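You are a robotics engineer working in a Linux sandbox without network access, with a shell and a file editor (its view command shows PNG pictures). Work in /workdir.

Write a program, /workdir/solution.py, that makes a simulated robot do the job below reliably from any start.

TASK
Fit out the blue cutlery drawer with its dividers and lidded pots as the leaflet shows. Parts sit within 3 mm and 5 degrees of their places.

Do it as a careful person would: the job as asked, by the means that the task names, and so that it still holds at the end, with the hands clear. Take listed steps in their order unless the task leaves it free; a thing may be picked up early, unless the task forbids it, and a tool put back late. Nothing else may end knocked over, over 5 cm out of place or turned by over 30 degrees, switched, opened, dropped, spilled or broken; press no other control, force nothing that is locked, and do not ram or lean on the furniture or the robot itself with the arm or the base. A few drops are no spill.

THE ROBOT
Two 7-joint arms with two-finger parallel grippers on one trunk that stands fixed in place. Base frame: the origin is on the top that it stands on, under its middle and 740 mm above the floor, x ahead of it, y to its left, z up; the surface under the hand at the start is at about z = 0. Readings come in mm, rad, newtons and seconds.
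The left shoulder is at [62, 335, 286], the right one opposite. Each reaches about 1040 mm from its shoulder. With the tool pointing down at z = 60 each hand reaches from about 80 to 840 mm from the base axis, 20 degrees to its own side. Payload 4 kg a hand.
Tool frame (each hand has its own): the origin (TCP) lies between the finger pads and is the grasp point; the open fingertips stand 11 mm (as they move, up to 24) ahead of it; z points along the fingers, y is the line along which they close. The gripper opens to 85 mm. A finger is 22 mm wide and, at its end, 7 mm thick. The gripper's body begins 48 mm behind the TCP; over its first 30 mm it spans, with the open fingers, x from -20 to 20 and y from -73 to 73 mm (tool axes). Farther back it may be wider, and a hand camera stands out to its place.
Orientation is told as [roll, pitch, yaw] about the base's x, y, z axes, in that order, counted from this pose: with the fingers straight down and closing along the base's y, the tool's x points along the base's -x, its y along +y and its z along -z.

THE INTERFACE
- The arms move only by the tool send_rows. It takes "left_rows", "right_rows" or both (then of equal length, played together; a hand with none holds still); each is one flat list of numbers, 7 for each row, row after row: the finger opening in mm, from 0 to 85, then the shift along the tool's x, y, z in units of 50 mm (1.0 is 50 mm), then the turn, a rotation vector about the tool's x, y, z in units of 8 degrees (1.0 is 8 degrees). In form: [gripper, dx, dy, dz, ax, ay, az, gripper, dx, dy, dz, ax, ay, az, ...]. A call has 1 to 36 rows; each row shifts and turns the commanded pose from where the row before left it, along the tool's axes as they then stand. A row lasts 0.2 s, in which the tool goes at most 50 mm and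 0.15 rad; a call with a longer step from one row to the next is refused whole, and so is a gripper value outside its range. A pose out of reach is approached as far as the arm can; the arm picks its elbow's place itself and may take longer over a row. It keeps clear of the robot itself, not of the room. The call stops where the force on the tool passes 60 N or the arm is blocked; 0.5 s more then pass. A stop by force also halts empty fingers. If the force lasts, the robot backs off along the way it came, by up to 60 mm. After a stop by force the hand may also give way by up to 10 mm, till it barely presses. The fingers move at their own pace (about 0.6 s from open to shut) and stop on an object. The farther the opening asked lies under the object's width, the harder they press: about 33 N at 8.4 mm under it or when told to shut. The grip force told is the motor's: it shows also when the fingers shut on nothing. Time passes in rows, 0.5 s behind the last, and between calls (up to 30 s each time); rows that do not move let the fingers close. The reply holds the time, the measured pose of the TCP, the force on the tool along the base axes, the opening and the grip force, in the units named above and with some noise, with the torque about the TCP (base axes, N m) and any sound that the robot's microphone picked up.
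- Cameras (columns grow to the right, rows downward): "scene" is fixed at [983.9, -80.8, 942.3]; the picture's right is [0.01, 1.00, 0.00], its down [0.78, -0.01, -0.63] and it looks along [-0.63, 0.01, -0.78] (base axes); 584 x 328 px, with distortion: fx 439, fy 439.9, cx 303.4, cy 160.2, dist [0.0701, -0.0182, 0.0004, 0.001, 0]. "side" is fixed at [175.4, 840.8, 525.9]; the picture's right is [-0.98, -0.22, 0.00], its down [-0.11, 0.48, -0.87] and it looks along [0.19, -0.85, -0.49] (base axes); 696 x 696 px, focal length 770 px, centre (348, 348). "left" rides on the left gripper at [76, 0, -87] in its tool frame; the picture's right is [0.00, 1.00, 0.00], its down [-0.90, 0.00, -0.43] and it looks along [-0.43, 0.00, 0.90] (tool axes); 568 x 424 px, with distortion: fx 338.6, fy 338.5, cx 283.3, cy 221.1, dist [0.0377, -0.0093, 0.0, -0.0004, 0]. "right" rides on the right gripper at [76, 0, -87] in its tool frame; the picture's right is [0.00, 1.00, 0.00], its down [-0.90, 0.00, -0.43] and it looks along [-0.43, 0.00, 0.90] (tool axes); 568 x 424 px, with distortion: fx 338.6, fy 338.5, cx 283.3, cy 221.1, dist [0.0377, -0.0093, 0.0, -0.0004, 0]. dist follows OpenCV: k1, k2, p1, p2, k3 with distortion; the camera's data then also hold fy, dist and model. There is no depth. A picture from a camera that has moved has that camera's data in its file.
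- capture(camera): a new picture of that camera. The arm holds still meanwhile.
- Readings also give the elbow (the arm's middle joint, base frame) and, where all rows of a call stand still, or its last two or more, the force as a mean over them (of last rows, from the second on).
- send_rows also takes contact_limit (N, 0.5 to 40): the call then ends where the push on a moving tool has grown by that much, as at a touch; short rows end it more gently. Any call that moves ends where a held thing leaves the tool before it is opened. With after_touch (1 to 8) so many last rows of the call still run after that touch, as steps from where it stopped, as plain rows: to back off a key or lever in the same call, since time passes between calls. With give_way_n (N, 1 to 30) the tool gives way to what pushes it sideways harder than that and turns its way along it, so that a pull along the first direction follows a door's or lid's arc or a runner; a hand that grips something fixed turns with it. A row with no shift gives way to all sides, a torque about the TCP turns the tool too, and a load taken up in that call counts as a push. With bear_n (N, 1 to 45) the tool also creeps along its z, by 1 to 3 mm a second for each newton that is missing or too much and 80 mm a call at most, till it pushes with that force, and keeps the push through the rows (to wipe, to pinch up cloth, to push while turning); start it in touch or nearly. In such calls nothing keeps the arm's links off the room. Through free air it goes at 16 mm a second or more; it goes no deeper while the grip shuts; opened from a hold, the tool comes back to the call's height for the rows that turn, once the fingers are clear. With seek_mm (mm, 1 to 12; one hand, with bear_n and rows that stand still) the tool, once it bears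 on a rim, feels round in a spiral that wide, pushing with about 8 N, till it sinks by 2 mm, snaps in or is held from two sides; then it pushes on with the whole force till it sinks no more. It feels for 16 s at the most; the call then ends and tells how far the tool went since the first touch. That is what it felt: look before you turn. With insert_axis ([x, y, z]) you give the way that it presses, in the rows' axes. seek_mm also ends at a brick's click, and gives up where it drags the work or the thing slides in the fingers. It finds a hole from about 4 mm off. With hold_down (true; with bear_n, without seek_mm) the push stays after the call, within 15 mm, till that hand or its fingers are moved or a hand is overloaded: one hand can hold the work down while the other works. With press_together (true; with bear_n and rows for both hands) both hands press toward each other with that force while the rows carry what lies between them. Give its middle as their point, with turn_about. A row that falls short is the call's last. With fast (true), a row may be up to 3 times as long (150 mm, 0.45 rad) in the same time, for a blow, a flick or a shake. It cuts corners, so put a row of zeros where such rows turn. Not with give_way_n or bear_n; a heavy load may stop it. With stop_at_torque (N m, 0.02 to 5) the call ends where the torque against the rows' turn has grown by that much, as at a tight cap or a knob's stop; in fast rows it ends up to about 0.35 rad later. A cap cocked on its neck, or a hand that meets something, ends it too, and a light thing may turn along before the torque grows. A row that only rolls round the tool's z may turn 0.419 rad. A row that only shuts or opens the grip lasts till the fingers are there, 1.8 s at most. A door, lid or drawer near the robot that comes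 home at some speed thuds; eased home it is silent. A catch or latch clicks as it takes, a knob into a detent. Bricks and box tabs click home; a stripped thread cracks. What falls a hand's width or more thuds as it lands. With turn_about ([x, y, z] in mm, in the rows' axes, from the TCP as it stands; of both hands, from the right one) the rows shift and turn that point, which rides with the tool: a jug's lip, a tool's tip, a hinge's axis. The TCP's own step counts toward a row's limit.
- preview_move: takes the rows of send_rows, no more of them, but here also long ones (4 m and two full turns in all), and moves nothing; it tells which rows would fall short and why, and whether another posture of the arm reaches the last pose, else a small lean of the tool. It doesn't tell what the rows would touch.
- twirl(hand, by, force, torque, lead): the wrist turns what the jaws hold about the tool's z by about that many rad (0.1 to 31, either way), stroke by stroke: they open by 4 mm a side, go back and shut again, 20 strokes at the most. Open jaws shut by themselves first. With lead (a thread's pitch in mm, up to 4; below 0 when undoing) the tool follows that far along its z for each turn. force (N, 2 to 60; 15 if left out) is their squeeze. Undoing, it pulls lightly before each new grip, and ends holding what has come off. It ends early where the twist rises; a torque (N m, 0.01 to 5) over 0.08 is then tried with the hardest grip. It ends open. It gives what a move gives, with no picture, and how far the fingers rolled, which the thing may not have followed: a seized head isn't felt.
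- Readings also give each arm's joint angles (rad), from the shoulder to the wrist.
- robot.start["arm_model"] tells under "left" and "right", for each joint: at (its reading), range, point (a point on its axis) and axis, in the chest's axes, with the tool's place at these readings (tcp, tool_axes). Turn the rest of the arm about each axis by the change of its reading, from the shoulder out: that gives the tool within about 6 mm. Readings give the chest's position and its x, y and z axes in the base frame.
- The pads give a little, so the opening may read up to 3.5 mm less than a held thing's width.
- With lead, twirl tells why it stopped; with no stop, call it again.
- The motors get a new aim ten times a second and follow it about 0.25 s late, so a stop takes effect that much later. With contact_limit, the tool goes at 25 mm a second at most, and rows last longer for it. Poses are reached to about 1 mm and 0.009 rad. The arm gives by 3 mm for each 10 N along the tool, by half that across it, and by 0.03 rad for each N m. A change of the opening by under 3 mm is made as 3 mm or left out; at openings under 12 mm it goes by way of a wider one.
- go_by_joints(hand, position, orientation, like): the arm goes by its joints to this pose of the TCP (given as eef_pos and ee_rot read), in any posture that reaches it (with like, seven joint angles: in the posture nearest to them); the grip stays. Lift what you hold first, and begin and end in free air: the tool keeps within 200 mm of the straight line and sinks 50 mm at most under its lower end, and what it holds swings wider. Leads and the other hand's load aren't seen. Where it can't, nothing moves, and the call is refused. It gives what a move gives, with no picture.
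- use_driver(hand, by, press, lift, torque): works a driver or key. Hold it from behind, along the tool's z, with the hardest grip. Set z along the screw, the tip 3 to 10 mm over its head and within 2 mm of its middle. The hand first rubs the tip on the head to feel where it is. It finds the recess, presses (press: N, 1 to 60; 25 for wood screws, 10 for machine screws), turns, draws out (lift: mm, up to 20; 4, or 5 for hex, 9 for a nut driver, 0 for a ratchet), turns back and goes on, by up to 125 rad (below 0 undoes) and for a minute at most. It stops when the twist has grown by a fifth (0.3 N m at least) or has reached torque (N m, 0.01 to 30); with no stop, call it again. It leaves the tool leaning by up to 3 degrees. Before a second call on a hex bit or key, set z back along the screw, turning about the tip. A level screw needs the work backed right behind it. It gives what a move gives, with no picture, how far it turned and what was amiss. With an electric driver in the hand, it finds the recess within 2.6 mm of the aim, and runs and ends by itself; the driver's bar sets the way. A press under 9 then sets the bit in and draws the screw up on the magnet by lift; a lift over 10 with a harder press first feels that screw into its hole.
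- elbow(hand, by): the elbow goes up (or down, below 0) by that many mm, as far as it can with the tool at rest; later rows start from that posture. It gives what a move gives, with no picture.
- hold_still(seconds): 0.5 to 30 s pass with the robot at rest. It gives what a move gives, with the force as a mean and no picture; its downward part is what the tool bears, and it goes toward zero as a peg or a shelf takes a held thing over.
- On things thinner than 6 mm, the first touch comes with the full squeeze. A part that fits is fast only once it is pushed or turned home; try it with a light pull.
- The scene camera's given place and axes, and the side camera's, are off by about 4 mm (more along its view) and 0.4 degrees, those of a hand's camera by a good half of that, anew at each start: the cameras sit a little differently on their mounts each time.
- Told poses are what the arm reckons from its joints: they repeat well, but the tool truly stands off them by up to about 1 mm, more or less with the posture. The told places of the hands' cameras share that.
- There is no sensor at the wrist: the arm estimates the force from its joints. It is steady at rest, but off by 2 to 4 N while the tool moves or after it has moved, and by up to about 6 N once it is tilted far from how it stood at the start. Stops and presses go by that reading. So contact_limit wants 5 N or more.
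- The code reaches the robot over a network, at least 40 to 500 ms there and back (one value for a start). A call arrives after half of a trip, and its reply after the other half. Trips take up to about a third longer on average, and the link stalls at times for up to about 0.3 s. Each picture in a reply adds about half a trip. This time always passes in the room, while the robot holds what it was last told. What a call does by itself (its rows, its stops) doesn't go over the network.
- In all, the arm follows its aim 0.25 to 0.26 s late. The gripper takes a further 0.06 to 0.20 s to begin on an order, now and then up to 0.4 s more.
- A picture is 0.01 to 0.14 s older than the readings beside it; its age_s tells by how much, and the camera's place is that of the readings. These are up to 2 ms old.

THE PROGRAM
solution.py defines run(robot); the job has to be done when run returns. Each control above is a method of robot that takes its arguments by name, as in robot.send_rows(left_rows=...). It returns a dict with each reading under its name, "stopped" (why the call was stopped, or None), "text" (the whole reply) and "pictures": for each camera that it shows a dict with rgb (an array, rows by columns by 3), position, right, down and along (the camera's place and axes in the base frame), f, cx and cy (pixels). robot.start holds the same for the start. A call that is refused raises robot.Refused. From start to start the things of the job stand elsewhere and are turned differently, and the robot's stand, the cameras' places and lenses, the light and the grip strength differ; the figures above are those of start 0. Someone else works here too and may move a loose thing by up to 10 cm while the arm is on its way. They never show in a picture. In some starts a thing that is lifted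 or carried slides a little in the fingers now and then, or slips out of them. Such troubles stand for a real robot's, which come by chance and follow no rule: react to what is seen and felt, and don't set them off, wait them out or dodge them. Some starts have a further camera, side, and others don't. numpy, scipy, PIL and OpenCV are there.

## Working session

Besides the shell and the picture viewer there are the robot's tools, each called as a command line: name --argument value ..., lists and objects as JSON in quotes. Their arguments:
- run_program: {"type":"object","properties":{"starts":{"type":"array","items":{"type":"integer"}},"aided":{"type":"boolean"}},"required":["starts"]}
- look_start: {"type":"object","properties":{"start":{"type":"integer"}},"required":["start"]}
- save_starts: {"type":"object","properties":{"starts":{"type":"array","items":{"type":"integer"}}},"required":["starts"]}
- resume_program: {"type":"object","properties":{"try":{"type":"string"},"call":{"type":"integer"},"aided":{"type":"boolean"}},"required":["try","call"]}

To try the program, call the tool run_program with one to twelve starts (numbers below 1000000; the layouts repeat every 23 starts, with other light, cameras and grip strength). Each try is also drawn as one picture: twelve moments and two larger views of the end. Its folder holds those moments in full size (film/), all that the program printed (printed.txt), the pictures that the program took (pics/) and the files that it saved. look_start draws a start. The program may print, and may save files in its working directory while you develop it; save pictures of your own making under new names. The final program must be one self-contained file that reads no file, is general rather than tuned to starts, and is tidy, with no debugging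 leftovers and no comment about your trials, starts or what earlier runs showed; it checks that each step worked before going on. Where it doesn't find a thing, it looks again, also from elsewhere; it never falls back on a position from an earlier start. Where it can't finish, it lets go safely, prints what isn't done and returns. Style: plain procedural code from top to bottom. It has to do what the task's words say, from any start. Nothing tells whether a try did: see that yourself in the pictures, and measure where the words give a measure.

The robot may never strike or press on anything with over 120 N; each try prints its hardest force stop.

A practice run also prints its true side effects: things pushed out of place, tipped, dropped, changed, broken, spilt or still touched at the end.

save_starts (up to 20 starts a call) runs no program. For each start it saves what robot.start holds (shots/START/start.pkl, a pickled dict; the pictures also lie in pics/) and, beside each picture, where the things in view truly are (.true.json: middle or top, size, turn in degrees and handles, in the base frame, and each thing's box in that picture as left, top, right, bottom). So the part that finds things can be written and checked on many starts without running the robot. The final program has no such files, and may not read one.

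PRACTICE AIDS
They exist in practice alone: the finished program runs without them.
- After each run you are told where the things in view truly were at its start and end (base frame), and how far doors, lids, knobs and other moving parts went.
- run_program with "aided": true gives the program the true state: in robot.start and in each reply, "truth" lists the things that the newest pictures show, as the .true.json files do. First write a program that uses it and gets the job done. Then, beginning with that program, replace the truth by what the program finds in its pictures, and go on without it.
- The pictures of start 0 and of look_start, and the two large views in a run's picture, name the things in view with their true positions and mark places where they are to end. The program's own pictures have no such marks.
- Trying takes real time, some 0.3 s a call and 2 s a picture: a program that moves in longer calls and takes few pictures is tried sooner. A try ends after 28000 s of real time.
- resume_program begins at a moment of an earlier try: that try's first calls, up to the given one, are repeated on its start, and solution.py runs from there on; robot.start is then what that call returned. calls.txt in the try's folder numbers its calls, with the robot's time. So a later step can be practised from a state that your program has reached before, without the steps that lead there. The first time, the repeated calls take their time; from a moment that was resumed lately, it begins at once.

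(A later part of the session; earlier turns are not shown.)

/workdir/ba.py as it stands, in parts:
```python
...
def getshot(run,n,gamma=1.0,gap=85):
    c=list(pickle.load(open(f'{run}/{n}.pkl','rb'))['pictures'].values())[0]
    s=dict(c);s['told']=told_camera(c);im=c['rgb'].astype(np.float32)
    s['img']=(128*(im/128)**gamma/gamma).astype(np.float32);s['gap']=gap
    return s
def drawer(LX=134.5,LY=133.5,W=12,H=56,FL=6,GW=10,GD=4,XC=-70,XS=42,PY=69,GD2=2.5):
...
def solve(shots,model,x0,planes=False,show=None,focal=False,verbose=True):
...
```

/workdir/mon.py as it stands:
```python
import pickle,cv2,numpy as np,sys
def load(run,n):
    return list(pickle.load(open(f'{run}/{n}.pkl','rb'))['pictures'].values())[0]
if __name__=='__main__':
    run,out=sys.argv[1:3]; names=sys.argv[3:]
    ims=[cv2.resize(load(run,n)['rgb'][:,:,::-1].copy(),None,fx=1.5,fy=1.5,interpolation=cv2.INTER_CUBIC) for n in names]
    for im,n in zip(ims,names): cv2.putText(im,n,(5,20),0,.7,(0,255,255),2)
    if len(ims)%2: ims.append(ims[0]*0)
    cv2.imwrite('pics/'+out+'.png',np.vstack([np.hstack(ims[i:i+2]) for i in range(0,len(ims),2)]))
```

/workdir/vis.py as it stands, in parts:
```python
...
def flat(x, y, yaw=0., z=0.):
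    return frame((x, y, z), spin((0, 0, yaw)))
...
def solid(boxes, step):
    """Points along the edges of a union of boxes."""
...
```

View /workdir/pics/a.png

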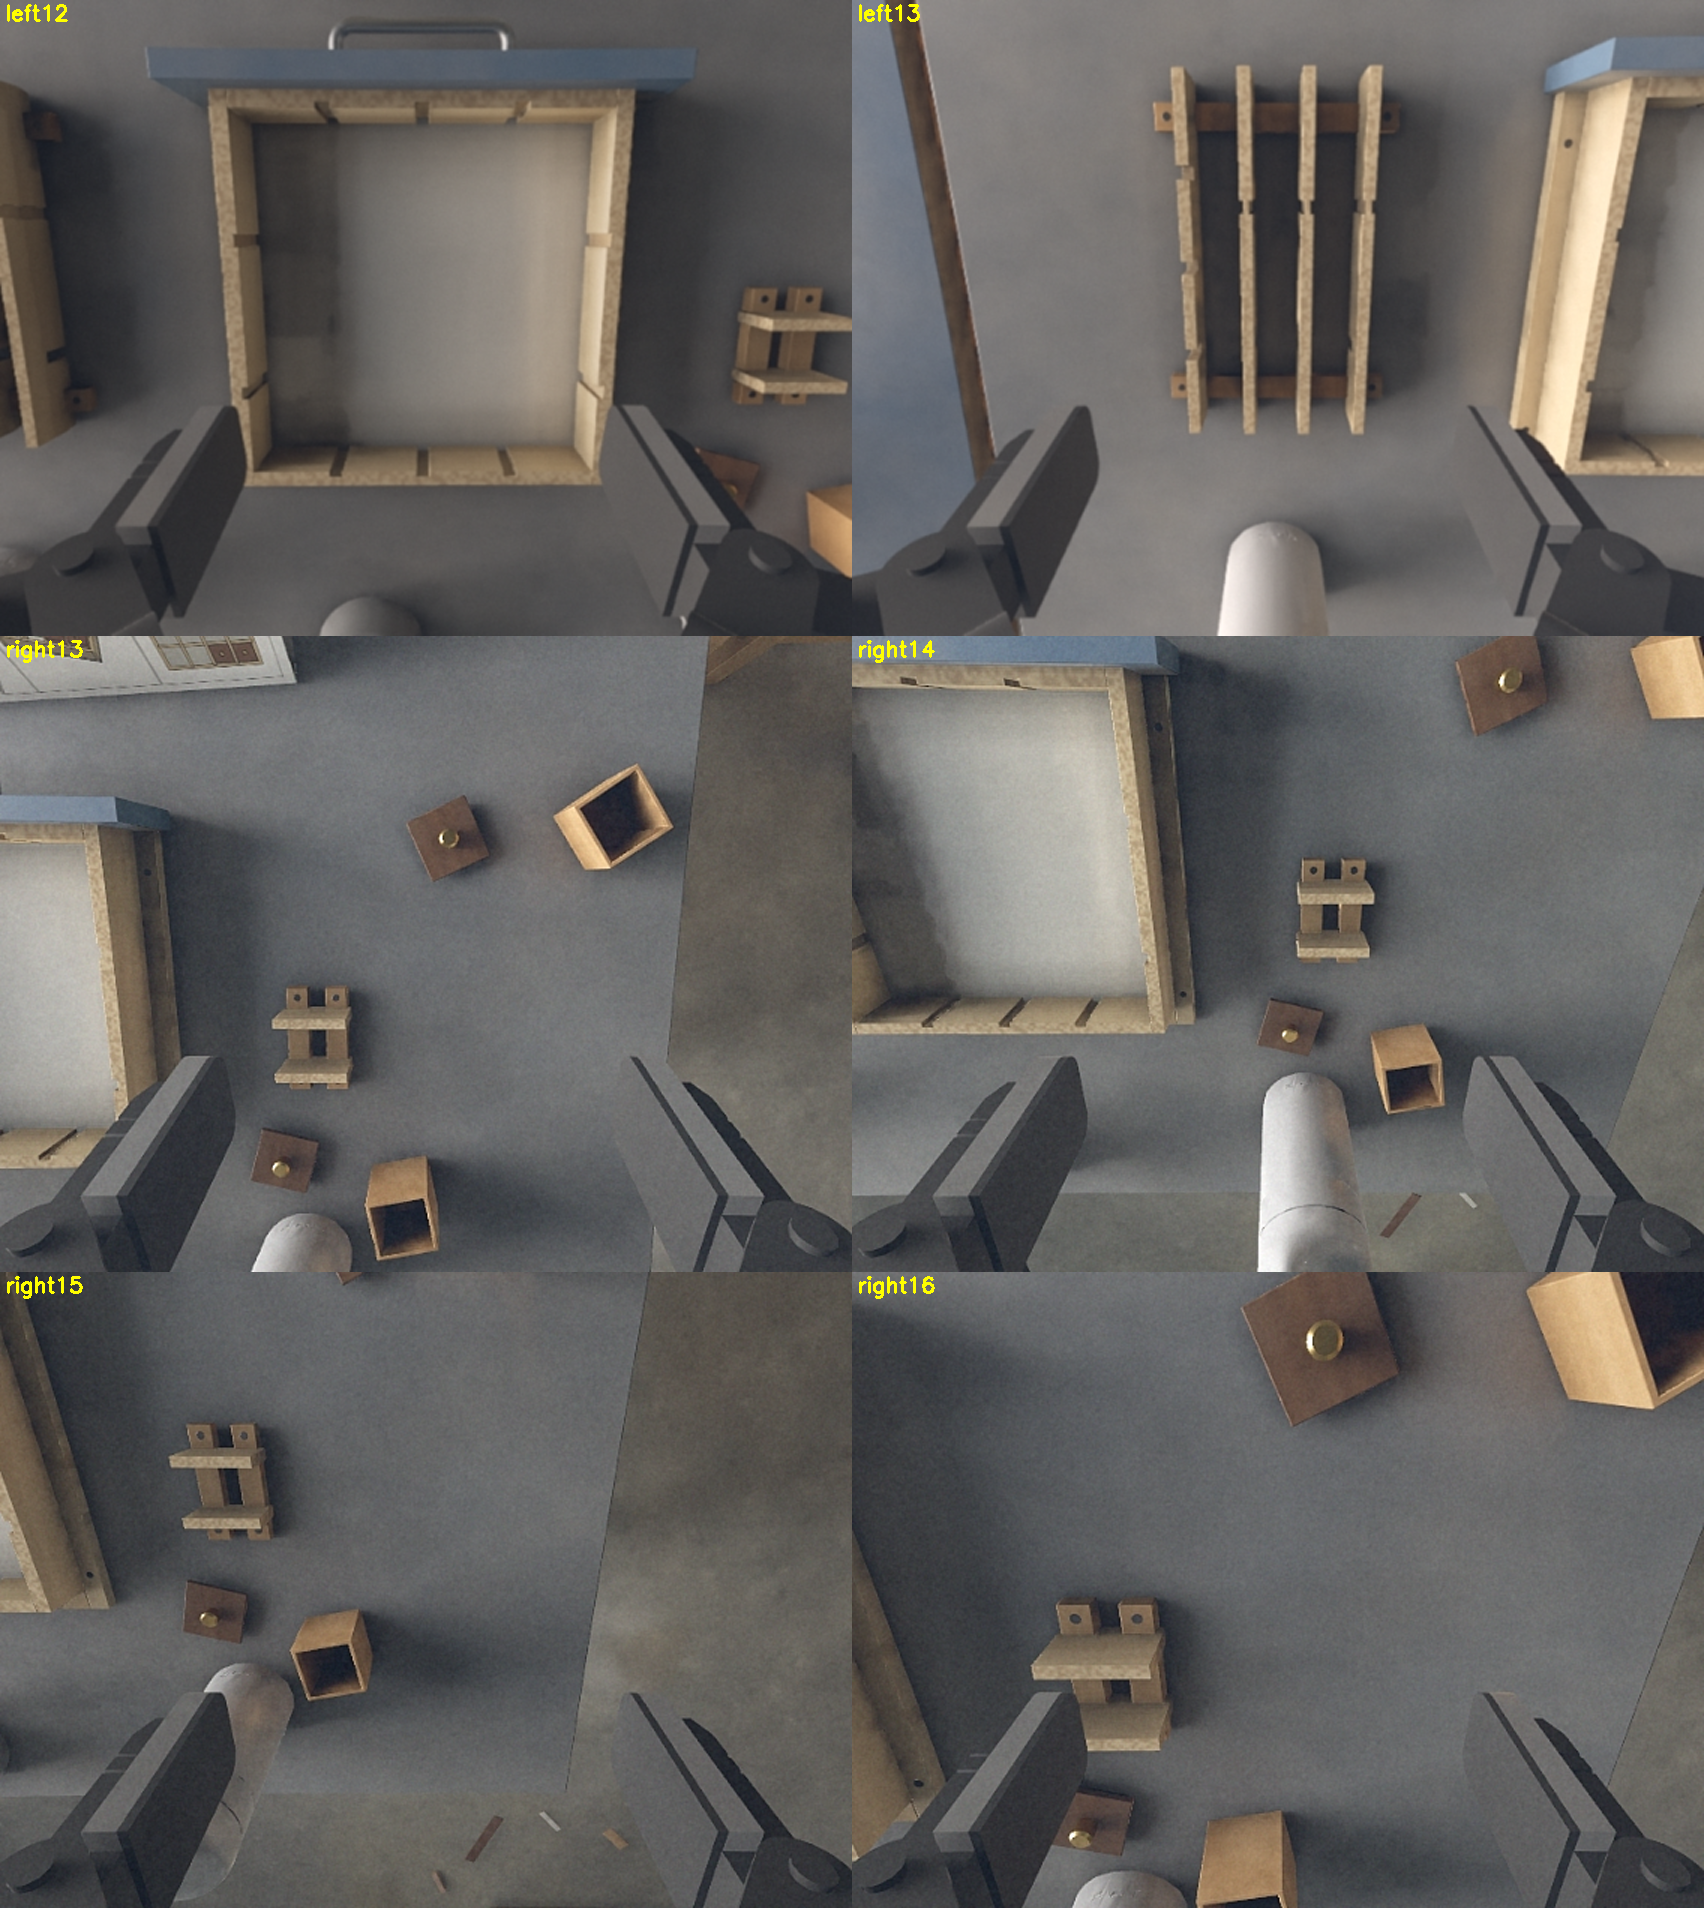

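View /workdir/start0/pics/000_scene.png

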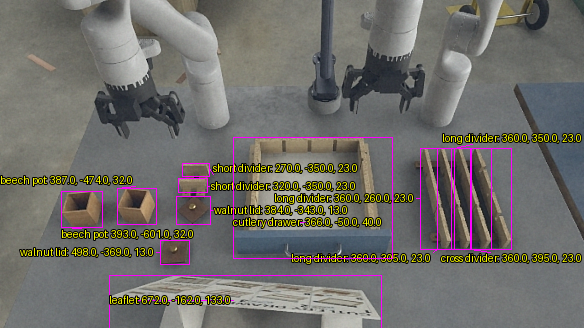

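```bash
cd /workdir; cat > t1.py <<'E'
from ba import *
model=solid(drawer(XS=45,H=57,FL=8),5)
allp=[]
for st,c in [(0,(340,-50)),(2,(340,-50)),(3,(290,0)),(5,(340,-50))]:
    for h in ['left','right']:
        shots=[getshot(f'runs/009_start{st}',f'{h}{k}') for k in range(13)]
        x,pl=solve(shots,model,flat(*c),True,None,focal=True)
        allp.append(pl)
for k in sorted(allp[0]):
    v=np.array([p[k] for p in allp]); print(k,v[:,0],round(v[:,0].mean()+k[1],2),round(v[:,1].mean(),2))
E
time python3 t1.py; python3 -c "
import pickle
d=pickle.load(open('shots/5/start.pkl','rb'));print(d.keys());print(d['text'][:1500]); print({k:v for k,v in d['pictures']['left'].items() if k!='rgb'})"
```

```text
mount [1.37 0.59 1.66] [-1.    2.53  4.21] obj [ 0.65 -0.5   0.2 ] [0.43 1.55 0.24] f 0.0006 rms 0.175 inl 0.61 6507
mount [-0.77  1.77  0.78] [-1.99  4.95 -4.88] obj [ 0.96 -0.07  0.09] [-0.47  1.02 -3.54] f 0.0012 rms 0.199 inl 0.52 6390
mount [-2.3   0.57 -2.2 ] [-5.89 -1.02 -1.96] obj [ 0.48  1.16 -0.28] [ 0.38  0.06 -0.74] f -0.0006 rms 0.188 inl 0.57 6592
mount [1.46 2.15 0.54] [-4.69 -0.28 -4.04] obj [ 0.94  0.22 -0.21] [ 0.4   0.31 -1.27] f 0.001 rms 0.186 inl 0.58 6320
mount [-0.22  0.78  2.47] [-3.94  0.83 -4.01] obj [0.57 0.92 0.01] [ 0.66  0.17 -0.85] f 0.0008 rms 0.166 inl 0.65 6380
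mount [-0.01 -0.12 -3.49] [ 0.25 -2.81  2.8 ] obj [ 0.96  0.4  -0.13] [ 0.29 -0.72  1.02] f 0.0008 rms 0.168 inl 0.64 6638
mount [-0.25  0.96  0.29] [-3.06  5.95 -1.38] obj [ 0.76  0.98 -0.1 ] [1.3  0.33 0.29] f 0.0008 rms 0.19 inl 0.58 6569
mount [-0.18 -0.48  7.97] [ 0.38  3.48 -1.23] obj [0.47 0.23 0.3 ] [ 0.54  1.05 -1.58] f 0.0007 rms 0.181 inl 0.6 6390
(0, np.float64(-146.5)) [ 0.12 -0.14 -0.01  0.3   0.34  0.19  0.24  0.25] -146.34 0.16
(0, np.float64(-138.5)) [-0.3  -0.49 -0.32 -0.19 -0.27 -0.34 -0.26 -0.42] -138.82 0.17
(0, np.float64(-134.5)) [ 0.01 -0.1  -0.25  0.12 -0.06 -0.03  0.05  0.01] -134.53 0.16
(0, np.float64(-75.0)) [ 0.01  0.43  0.    0.07 -0.16 -0.01 -0.13  0.02] -74.97 0.17
(0, np.float64(-65.0)) [-0.1  -0.18 -0.18 -0.1  -0.05 -0.02  0.06 -0.01] -65.07 0.17
(0, np.float64(40.0)) [ 0.11 -0.05  0.13  0.15  0.09  0.09  0.07  0.05] 40.08 0.17
(0, np.float64(50.0)) [ 0.02  0.3   0.17  0.04  0.08  0.05 -0.    0.04] 50.09 0.16
(0, np.float64(134.5)) [0.26 0.33 0.36 0.19 0.17 0.23 0.3  0.2 ] 134.75 0.16
(0, np.float64(138.5)) [0.35 0.58 0.64 0.21 0.5  0.76 0.36 0.55] 138.99 0.17
(0, np.float64(146.5)) [-0.11 -0.15 -0.14 -0.31 -0.15 -0.24 -0.21 -0.22] 146.31 0.16
(0, np.float64(164.5)) [-0.38 -0.56 -0.4  -0.51 -0.47 -0.68 -0.48 -0.49] 164.0 0.16
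(1, np.float64(-174.0)) [0.57 0.49 0.13 0.6  0.41 0.73 0.42 0.84] -173.48 0.19
(1, np.float64(-145.5)) [ 0.03 -0.11 -0.27  0.12  0.2   0.19  0.18  0.22] -145.43 0.14
(1, np.float64(-137.5)) [-0.39  0.51  0.62 -0.09 -0.6  -0.78 -0.75 -0.82] -137.79 0.17
(1, np.float64(-133.5)) [-0.49 -0.64 -0.8  -0.38 -0.42 -0.39 -0.34 -0.44] -133.99 0.14
(1, np.float64(-74.0)) [0.42 0.31 0.67 0.14 0.4  0.29 0.4  0.1 ] -73.66 0.15
(1, np.float64(-64.0)) [ 0.   -0.19 -0.22  0.04  0.05  0.03  0.03  0.13] -64.02 0.15
(1, np.float64(-5.0)) [0.13 0.   0.22 0.17 0.29 0.16 0.15 0.11] -4.85 0.15
(1, np.float64(5.0)) [ 0.01 -0.18 -0.06  0.05  0.1  -0.06  0.02  0.09] 5.0 0.15
(1, np.float64(64.0)) [0.16 0.12 0.32 0.24 0.18 0.29 0.22 0.09] 64.2 0.15
(1, np.float64(74.0)) [-0.07 -0.11  0.01 -0.16 -0.17 -0.15 -0.16 -0.09] 73.89 0.15
(1, np.float64(133.5)) [0.27 0.26 0.12 0.12 0.21 0.22 0.19 0.35] 133.72 0.14
(1, np.float64(137.5)) [0.57 0.06 0.68 0.27 0.53 0.62 0.67 0.5 ] 137.99 0.17
(1, np.float64(145.5)) [ 0.01  0.09 -0.01  0.07  0.07  0.14  0.23 -0.  ] 145.58 0.14
(1, np.float64(174.0)) [-1.23 -0.63 -1.41 -1.19 -1.25 -1.27 -1.26 -1.07] 172.84 0.19
(2, np.float64(0.0)) [ 0.06  0.   -0.02  0.    0.03  0.06  0.03  0.04] 0.02 0.49
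(2, np.float64(8.0)) [0.31 0.38 0.08 0.21 0.14 0.08 0.16 0.33] 8.21 0.25
(2, np.float64(57.0)) [0.4  0.42 0.32 0.37 0.35 0.22 0.29 0.37] 57.34 0.25
(2, np.float64(80.0)) [-0.56 -0.71 -0.65 -0.78 -0.51 -0.48 -0.57 -0.43] 79.41 0.25
dict_keys(['stopped', 'text', 'clock', 'left_eef_pos', 'left_ee_rot', 'left_force', 'left_moment', 'left_finger_gap', 'left_finger_force', 'left_joint angles', 'left_elbow', 'right_eef_pos', 'right_ee_rot', 'right_force', 'right_moment', 'right_finger_gap', 'right_finger_force', 'right_joint angles', 'right_elbow', 'chest position', 'chest axes', 'pictures', 'arm_model'])
clock: 0.0
left_eef_pos: [459.4, 22.6, 361.7]
left_ee_rot: [0.0, 0.0, 0.0]
left_force: [0.0, 0.0, 0.0]
left_moment: [0.0, 0.0, 0.0]
left_finger_gap: 85.2
left_finger_force: 0.1
left_joint angles: [0.55, 0.478, -0.19, 1.066, 0.087, 1.604, 2.424]
left_elbow: [227.2, 233.9, 659.9]
right_eef_pos: [497.7, -514.8, 316.8]
right_ee_rot: [0.0, -0.002, 0.0]
right_force: [0.0, 0.0, 0.0]
right_moment: [0.0, 0.0, 0.0]
right_finger_gap: 85.2
right_finger_force: 0.1
right_joint angles: [0.087, 0.463, 0.799, 1.342, -0.328, 1.468, -2.452]
right_elbow: [252.0, -320.1, 660.2]
chest position: [-0.1, 0.0, 285.9]
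chest axes: [[1.0, 0.0, 0.0], [0.0, 1.0, 0.0], [0.0, 0.0, 1.0]]
{'position': array([384.5,  23.1, 448. ]), 'right': array([0.0011, 1.    , 0.0013]), 'down': array([ 0.9026, -0.0016,  0.4304]), 'along': array([ 4.304e-01,  6.000e-04, -9.026e-01]), 'f': 338.6, 'cx': 283.3, 'cy': 221.1, 'fy': 338.5, 'dist': array([ 0.0377, -0.0093,  0.    , -0.0004,  0.    ]), 'model': 'radial', 'age_s': 0.087}
real	0m6.572s
user	0m11.577s
sys	0m0.105s
```

```bash
cd /workdir; ls runs/007_start1 runs/008_start1 | tr '\n' ' '; cat runs/008_start1/printed.txt | cut -c1-220 | head -70
```

```text
runs/007_start1: calls.txt e0.pkl e1.pkl e2.pkl e3.pkl e4.pkl e5.pkl film film.png g0.pkl g1.pkl g2.pkl g3.pkl g4.pkl k0.pkl k1.pkl k2.pkl k3.pkl pics printed.txt s0.pkl s1.pkl s2.pkl s3.pkl solution.py t.pkl t0.pkl t1.pkl t2.pkl u0.pkl u1.pkl z.pkl  runs/008_start1: K0.pkl K1.pkl K2.pkl L0.pkl L1.pkl L2.pkl S0.pkl S1.pkl S2.pkl X0.pkl X1.pkl X2.pkl calls.txt film film.png k0.pkl k1.pkl k2.pkl k3.pkl pics printed.txt s0.pkl s1.pkl s2.pkl s3.pkl solution.py z.pkl  right [ 480. -350.  330.] err [ 0.2 -0.4  0.4] [ 3. -2.  0.] None [0.2, -2.2, -1.8] [0.45, -0.04, 0.16] 85.1 0.0 1.3 [-0.846, 0.712, -1.559, 1.443, 0.714, 1.655, 2.51]
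 right [ 450. -300.  270.] err [0.  0.3 0.1] [3. 2. 2.] None [-0.2, -2.0, -0.4] [0.55, -0.25, -0.05] 85.1 0.0 4.2 [-1.415, 1.248, -2.032, 2.26, 1.196, 0.836, 2.916]
[ 466.196 -283.205  200.884] [ 498.528 -250.74   178.512]
 left [360. 260. 150.] err [-0.9  0.2  0. ] [2. 0. 2.] None [-2.0, 0.3, 1.1] [0.26, -0.24, 0.04] 30.0 0.0 7.2 [-0.173, 0.278, -0.483, 2.168, 0.194, 0.738, 2.702]
 left [360. 260.  45.] err [-0.5  0.1  0. ] [ 2.  3. -0.] None [-1.1, 1.2, 1.1] [0.01, -0.08, 0.19] 30.0 0.0 9.2 [0.003, 0.541, -0.295, 2.29, 0.435, 0.365, 2.473]
 left [360. 260.  45.] err [-0.4  0.   0.4] [ 2.  2. -0.] None [-1.1, 0.9, 0.9] [0.0, -0.09, 0.18] 8.7 22.3 10.6 [0.003, 0.539, -0.295, 2.292, 0.436, 0.365, 2.473]
 left [360. 260. 150.] err [-0.2 -0.2  0.8] [ 2.  2. -0.] None [-1.2, 0.1, -1.0] [0.15, -0.13, -0.18] 8.7 21.6 12.8 [-0.183, 0.279, -0.497, 2.161, 0.195, 0.745, 2.698]
 left [420.   0. 280.] err [ 0.  -0.4 -0.3] [-1.  1. -0.] None [-0.9, 1.5, -1.1] [-0.1, 0.08, 0.03] 8.7 22.1 15.2 [0.513, 0.482, -0.37, 1.351, 0.171, 1.34, 1.475]
clock: 17.6
left_eef_pos: [529.3, -164.8, 252.7]
left_ee_rot: [-0.002, 0.002, 0.784]
left_force: [-0.1, 0.5, -0.3]
left_moment: [0.1, 0.13, 0.11]
left_finger_gap: 8.7
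left_finger_force: 21.9
left_joint angles: [0.808, 1.182, -0.278, 0.021, 0.274, 1.937, 1.543]
left_elbow: [332.9, 53.0, 447.0]
left h
 left [ 550.8 -198.6  247.8] err [-21.5  33.8   4.9] [-3.  0. -1.] None [-0.1, 0.5, -0.3] [0.1, 0.13, 0.11] 8.7 21.9 17.6 [0.808, 1.182, -0.278, 0.021, 0.274, 1.937, 1.543]
 left [ 495.4 -156.4  243.4] err [-0.5 -0.4 -1.3] [ 4. -1.  2.] None [0.1, 1.0, -0.4] [0.13, 0.02, 0.26] 8.7 22.3 20.1 [0.801, 0.946, -0.155, 0.572, 0.129, 1.63, 0.946]
 left [ 414.3 -151.6  234.4] err [-0.8 -0.6 -0.5] [-1. -3.  6.] None [-0.6, 1.8, 0.0] [-0.08, -0.03, -0.19] 8.7 21.8 22.7 [0.918, 0.752, -0.04, 0.979, 0.03, 1.408, 0.176]
 left [420.   0. 280.] err [-0.8  0.  -0.9] [ 3. -3.  7.] None [-1.4, -0.2, -0.7] [0.39, -0.19, 0.0] 8.7 21.9 26.2 [0.527, 0.476, -0.347, 1.356, 0.166, 1.337, 1.471]
 left [360. 260. 150.] err [-2.   0.2  0.1] [ 2. -2.  4.] None [-0.6, 0.8, -0.8] [0.3, -0.25, 0.24] 8.7 21.5 28.8 [-0.131, 0.267, -0.429, 2.173, 0.168, 0.731, 2.726]
 left [360. 260.  70.] err [-1.6 -0.4 -0.9] [ 3. -2.  4.] None [-1.2, 0.7, 0.1] [0.01, -0.18, 0.1] 8.7 21.6 30.4 [-0.012, 0.468, -0.314, 2.278, 0.344, 0.438, 2.553]
 left [360. 260.  45.] err [-1.4 -0.4  0.5] [ 3. -2.  4.] None [-3.3, -1.2, 10.8] [0.29, 0.22, 0.02] 8.7 22.2 32.3 [0.035, 0.532, -0.258, 2.297, 0.396, 0.353, 2.506]
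 left [360. 260.  45.] err [-1.4 -0.3  0.4] [ 3. -2.  4.] None [-1.4, -0.7, 1.3] [0.35, -0.01, 0.08] 30.4 0.0 33.5 [0.037, 0.532, -0.257, 2.299, 0.396, 0.351, 2.505]
 left [360. 260. 150.] err [-1.8 -0.4 -0.2] [ 3. -4.  2.] None [-3.0, -0.3, -0.5] [0.26, -0.44, -0.05] 30.4 0.1 35.1 [-0.136, 0.269, -0.443, 2.171, 0.176, 0.733, 2.714]
 left [360. 395. 150.] err [-1.7  0.3  0.6] [ 2. -2.  2.] None [-0.9, -0.3, 0.1] [0.26, -0.22, 0.23] 30.4 0.1 37.0 [-0.752, 0.3, -0.653, 2.169, 0.269, 0.747, 3.063]
 left [360. 395.  45.] err [-2.4 -0.1 -0.7] [3. 0. 4.] None [-1.9, 0.7, 0.0] [0.2, -0.31, 0.12] 30.4 0.0 39.1 [-0.609, 0.586, -0.529, 2.299, 0.747, 0.428, 2.595]
 left [360. 395.  45.] err [-2.3 -0.1 -0.2] [ 3. -2.  2.] None [-2.0, 1.1, 0.5] [0.14, -0.28, 0.09] 8.7 22.0 40.5 [-0.609, 0.583, -0.529, 2.299, 0.745, 0.428, 2.597]
 left [360. 395. 150.] err [-2.7 -0.7  0.4] [3. 0. 2.] None [-1.6, -0.3, -0.7] [0.21, -0.03, -0.14] 8.7 21.8 42.6 [-0.991, 0.401, -0.997, 2.166, 0.476, 0.808, 2.831]
 left [420.   0. 280.] err [-1.2 -0.8 -0.6] [ 1. -4.  4.] None [-0.9, 1.2, -0.6] [0.03, -0.15, 0.12] 8.7 21.2 45.8 [0.307, 0.557, -0.754, 1.347, 0.38, 1.382, 1.299]
clock: 48.1
left_eef_pos: [529.1, -165.3, 251.9]
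left_ee_rot: [-0.003, -0.003, 0.787]
left_force: [-2.9, 1.8, 0.0]
left_moment: [-0.2, -0.25, 0.11]
left_finger_gap: 8.7
left_finger_force: 21.9
left_joint angles: [0.805, 1.182, -0.562, 0.038, 0.557, 1.923, 1.529]
left_elbow: [333.2, 54.8, 449.1]
left
 left [ 550.8 -198.6  247.8] err [-21.7  33.3   4.1] [ 0. -4.  2.] None [-2.9, 1.8, 0.0] [-0.2, -0.25, 0.11] 8.7 21.9 48.1 [0.805, 1.182, -0.562, 0.038, 0.557, 1.923, 1.529]
 left [ 495.4 -156.4  243.4] err [ 0.3  0.1 -0.4] [ 3. -1.  0.] None [0.3, 1.2, -0.2] [0.17, 0.06, 0.11] 8.7 21.6 50.5 [0.71, 0.984, -0.543, 0.56, 0.449, 1.663, 0.845]
 left [ 414.3 -151.6  234.4] err [ 0.1 -0.5 -0.4] [-1. -3. -0.] None [0.4, 1.4, -0.5] [-0.06, 0.13, -0.02] 8.7 22.4 52.9 [0.752, 0.792, -0.438, 0.967, 0.311, 1.436, 0.021]
 left [420.   0. 280.] err [-0.6 -0.1 -0.6] [2. 2. 4.] None [-0.7, 0.4, -0.5] [0.06, -0.17, 0.16] 8.7 21.6 56.7 [0.293, 0.569, -0.778, 1.34, 0.393, 1.395, 1.29]
 left [360. 395. 150.] err [-1.6 -0.3 -1.4] [-5. -2.  1.] None [-1.1, -0.9, -0.8] [0.06, -0.16, 0.06] 8.7 22.0 59.7 [-1.033, 0.44, -1.059, 2.164, 0.525, 0.822, 2.782]
 left [360. 395.  70.] err [-2.  -0.9 -1.2] [-2. -2.  4.] None [-1.8, 2.0, -0.4] [-0.18, -0.05, 0.03] 8.7 21.9 61.3 [-0.801, 0.59, -0.794, 2.271, 0.801, 0.581, 2.527]
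 left [360. 395.  45.] err [-1.5 -0.4 -0.1] [-2. -3.  4.] None [0.1, 0.9, 1.4] [0.05, 0.15, 0.17] 8.7 21.5 63.2 [-0.728, 0.637, -0.696, 2.292, 0.902, 0.504, 2.44]
 left [360. 395.  45.] err [-1.4 -0.6 -0.4] [-2. -2.  2.] None [0.1, 1.1, 0.2] [-0.08, 0.27, 0.0] 30.4 0.0 64.7 [-0.728, 0.639, -0.696, 2.292, 0.902, 0.504, 2.438]
 left [360. 395. 150.] err [-1.  -0.7 -1.2] [-2. -3.  2.] None [-2.2, 0.7, -1.6] [0.21, -0.18, -0.02] 30.4 0.1 66.1 [-1.033, 0.44, -1.066, 2.164, 0.532, 0.824, 2.772]
 right [ 450. -550.  330.] err [0.  0.5 1.1] [2. 0. 0.] None [1.9, 0.0, -1.2] [0.18, 0.17, 0.03] 85.1 0.0 68.9 [-1.227, 0.836, -1.646, 1.351, 0.853, 1.772, 2.913]
 left [ 320. -100.  200.] err [ 0.  -0.5  0.7] [-2. -4.  5.] None [-1.4, 0.9, -1.4] [0.36, -0.16, -0.16] 30.4 0.1 73.4 [0.862, 0.565, -0.265, 1.463, 0.157, 1.131, 0.41]
 left [ 270. -350.  150.] err [ 0.7 -0.8 -0.2] [4. 0. 4.] None [-1.6, 2.0, -0.3] [-0.04, -0.24, 0.2] 30.4 0.1 75.8 [1.166, 1.014, -0.25, 0.754, 0.175, 1.225, 0.239]
 left [ 270. -350.   48.] err [ 0.5 -1.2  0.6] [2. 0. 4.] None [-3.0, 0.7, -0.4] [-0.04, -0.34, -0.02] 30.4 0.0 79.0 [1.161, 1.112, -0.237, 0.878, 0.188, 1.005, 0.229]
 left [ 270. -350.   48.] err [ 0.5 -1.2  0.6] [2. 0. 4.] None [-3.3, 0.4, -0.3] [0.03, -0.33, -0.04] 8.7 21.7 80.8 [1.161, 1.112, -0.237, 0.878, 0.188, 1.005, 0.229]
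 left [ 270. -350.  150.] err [ 1.1 -0.9  0.4] [2. 0. 4.] None [-1.0, 0.5, -0.3] [0.07, -0.08, 0.03] 8.7 21.6 83.3 [1.166, 1.012, -0.25, 0.756, 0.173, 1.223, 0.239]
 left [420.   0. 280.] err [-0.7  0.   0.2] [ 2. -2.  5.] None [-1.6, 0.5, -0.1] [0.02, -0.2, 0.08] 8.7 21.7 87.0 [0.429, 0.396, -0.33, 1.489, -0.002, 1.161, 0.84]
 right [ 450. -300.  270.] err [0.2 0.9 0.7] [-3. -1.  3.] None [0.5, -1.4, -0.5] [0.32, -0.18, 0.07] 85.1 0.1 89.8 [-1.415, 1.241, -2.033, 2.262, 1.201, 0.834, 2.911]
 left [ 508.2 -241.   211.8] err [-0.3  0.4 -0.2] [-2.  1.  4.] None [-3.8, 2.0, 0.1] [0.05, -0.4, -0.07] 8.7 22.3 92.2 [0.901, 1.018, -0.051, 0.525, 0.066, 1.426, -0.147]
 left [ 508.2 -241.   211.8] err [-0.8 -0.1  0.2] [-2.  1.  3.] None [-2.0, 0.5, 1.3] [0.04, -0.14, 0.26] 8.7 21.4 95.2 [0.976, 1.155, 0.106, 0.215, 0.044, 1.67, -0.935]
clock: 97.2
left_eef_pos: [509.2, -238.4, 210.9]
left_ee_rot: [0.005, 0.176, -2.974]
left_force: [-1.3, 0.4, -1.0]
left_moment: [0.07, -0.09, 0.1]
left_finger_gap: 8.7
left_finger_force: 21.5
left_joint angles: [0.97, 1.236, 0.155, 0.033, 0.007, 1.789, -1.089]
left_elbow: [288.8, 4.9, 423.0]
```

```bash
cd /workdir; python3 mon.py runs/008_start1 a L0 X0 L1 X1 S1 K1
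```

```text
(no output)
```

View /workdir/pics/a.png

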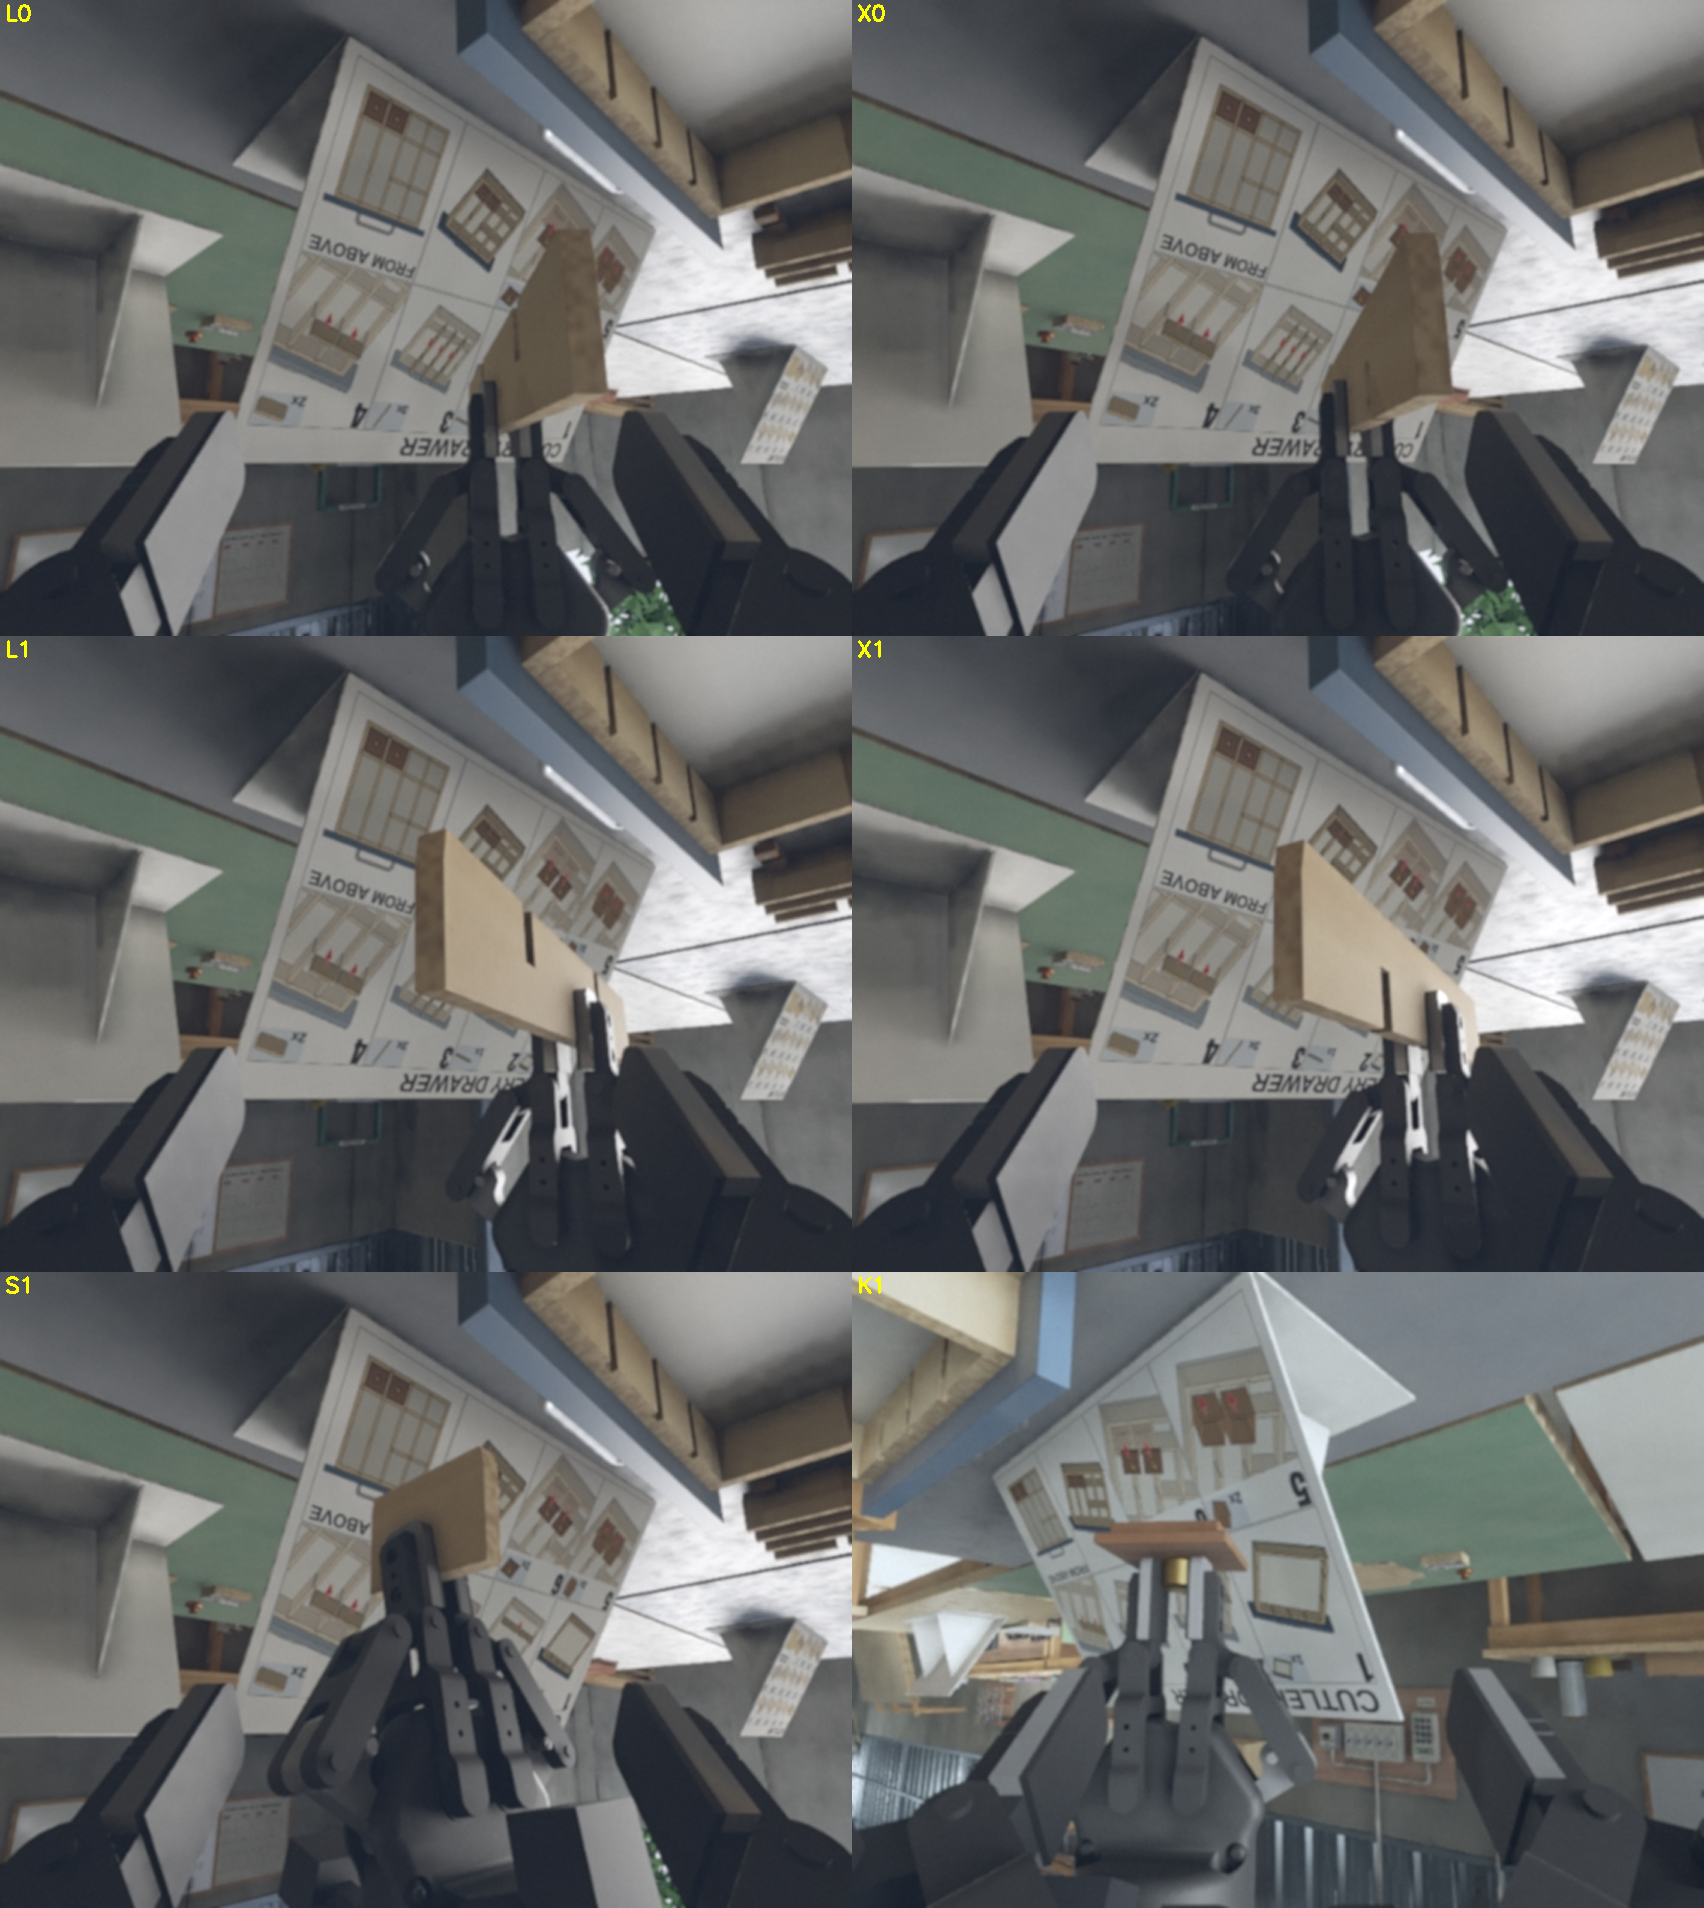

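```bash
cd /workdir; python3 mon.py runs/007_start1 a g1 g2 e1 e4 t1 u1; grep -n "snap\|view(" runs/007_start1/solution.py | tail -20
```

```text
66:    view(robot,'right',[260,-230,250],0,-60,'e2')
67:    go(robot,h,[480,-100,280],D(30),0);snap(robot,'right','e3')
68:    view(robot,'right',[260,-200,230],15,-60,'e4')
69:    view(robot,'right',[260,-400,330],0,-20,'e5')
77:    go(robot,h,[320,-350,120],D(-90),30); snap(robot,h,'s0')
78:    go(robot,h,[320,-350,45],D(-90),30,step=20); snap(robot,h,'s1')
79:    go(robot,h,[320,-350,45],D(-90),0); snap(robot,h,'s2')
80:    go(robot,h,[320,-350,150],D(-90),0,step=20); snap(robot,h,'s3')
82:    view(robot,'left',[300,200,240],0,-60,'t')
84:    view(robot,'left',[320,80,220],0,-60,'t0')
85:    go(robot,h,[430,50,250],D(-45),0);snap(robot,'left','t1')
86:    go(robot,h,[430,70,250],D(-5),0);snap(robot,'left','t2')
87:    view(robot,'left',[300,300,300],0,-20,'t')
93:    go(robot,h,[320,-469,120],D(-34),40); snap(robot,h,'k0')
94:    go(robot,h,[320,-469,36],D(-34),40,step=20); snap(robot,h,'k1')
95:    go(robot,h,[320,-469,36],D(-34),0); snap(robot,h,'k2')
96:    go(robot,h,[320,-469,150],D(-34),0); snap(robot,h,'k3')
98:    view(robot,'left',[300,200,240],0,-60,'t')
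100:    view(robot,'left',[320,80,215],0,-60,'u0')
101:    view(robot,'left',[330,80,180],0,-80,'u1')
```

View /workdir/pics/a.png

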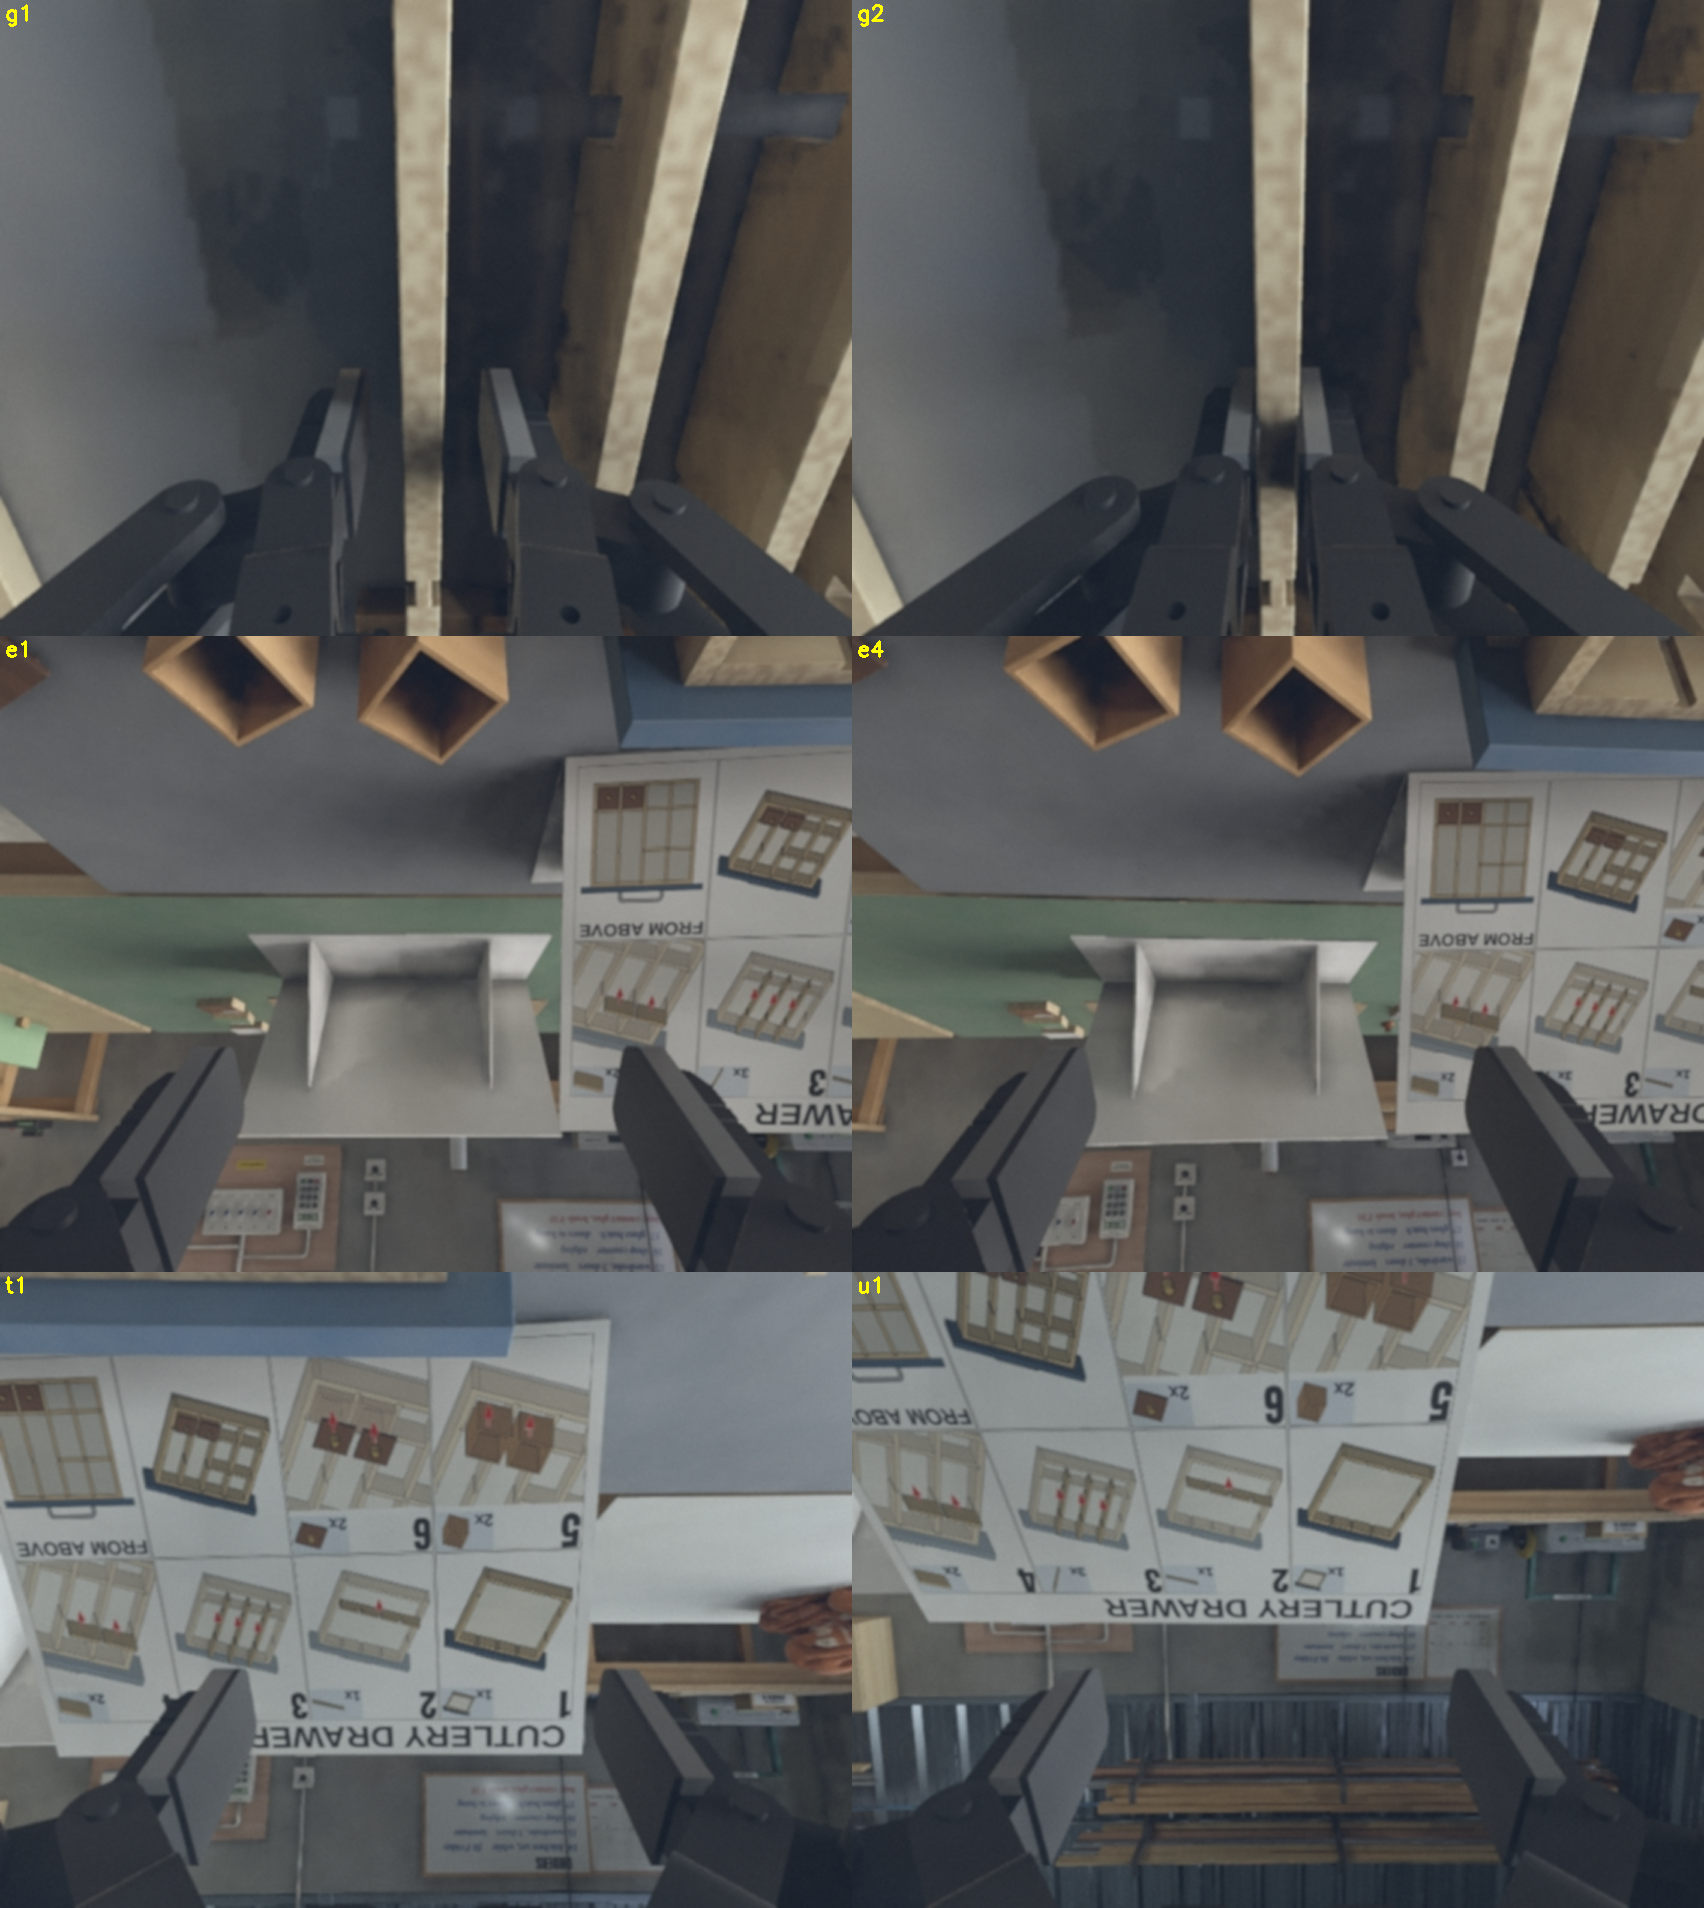

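```bash
cd /workdir; python3 mon.py runs/009_start0 a left14 left15 left16 right16 right17 right18
```

```text
(no output)
```

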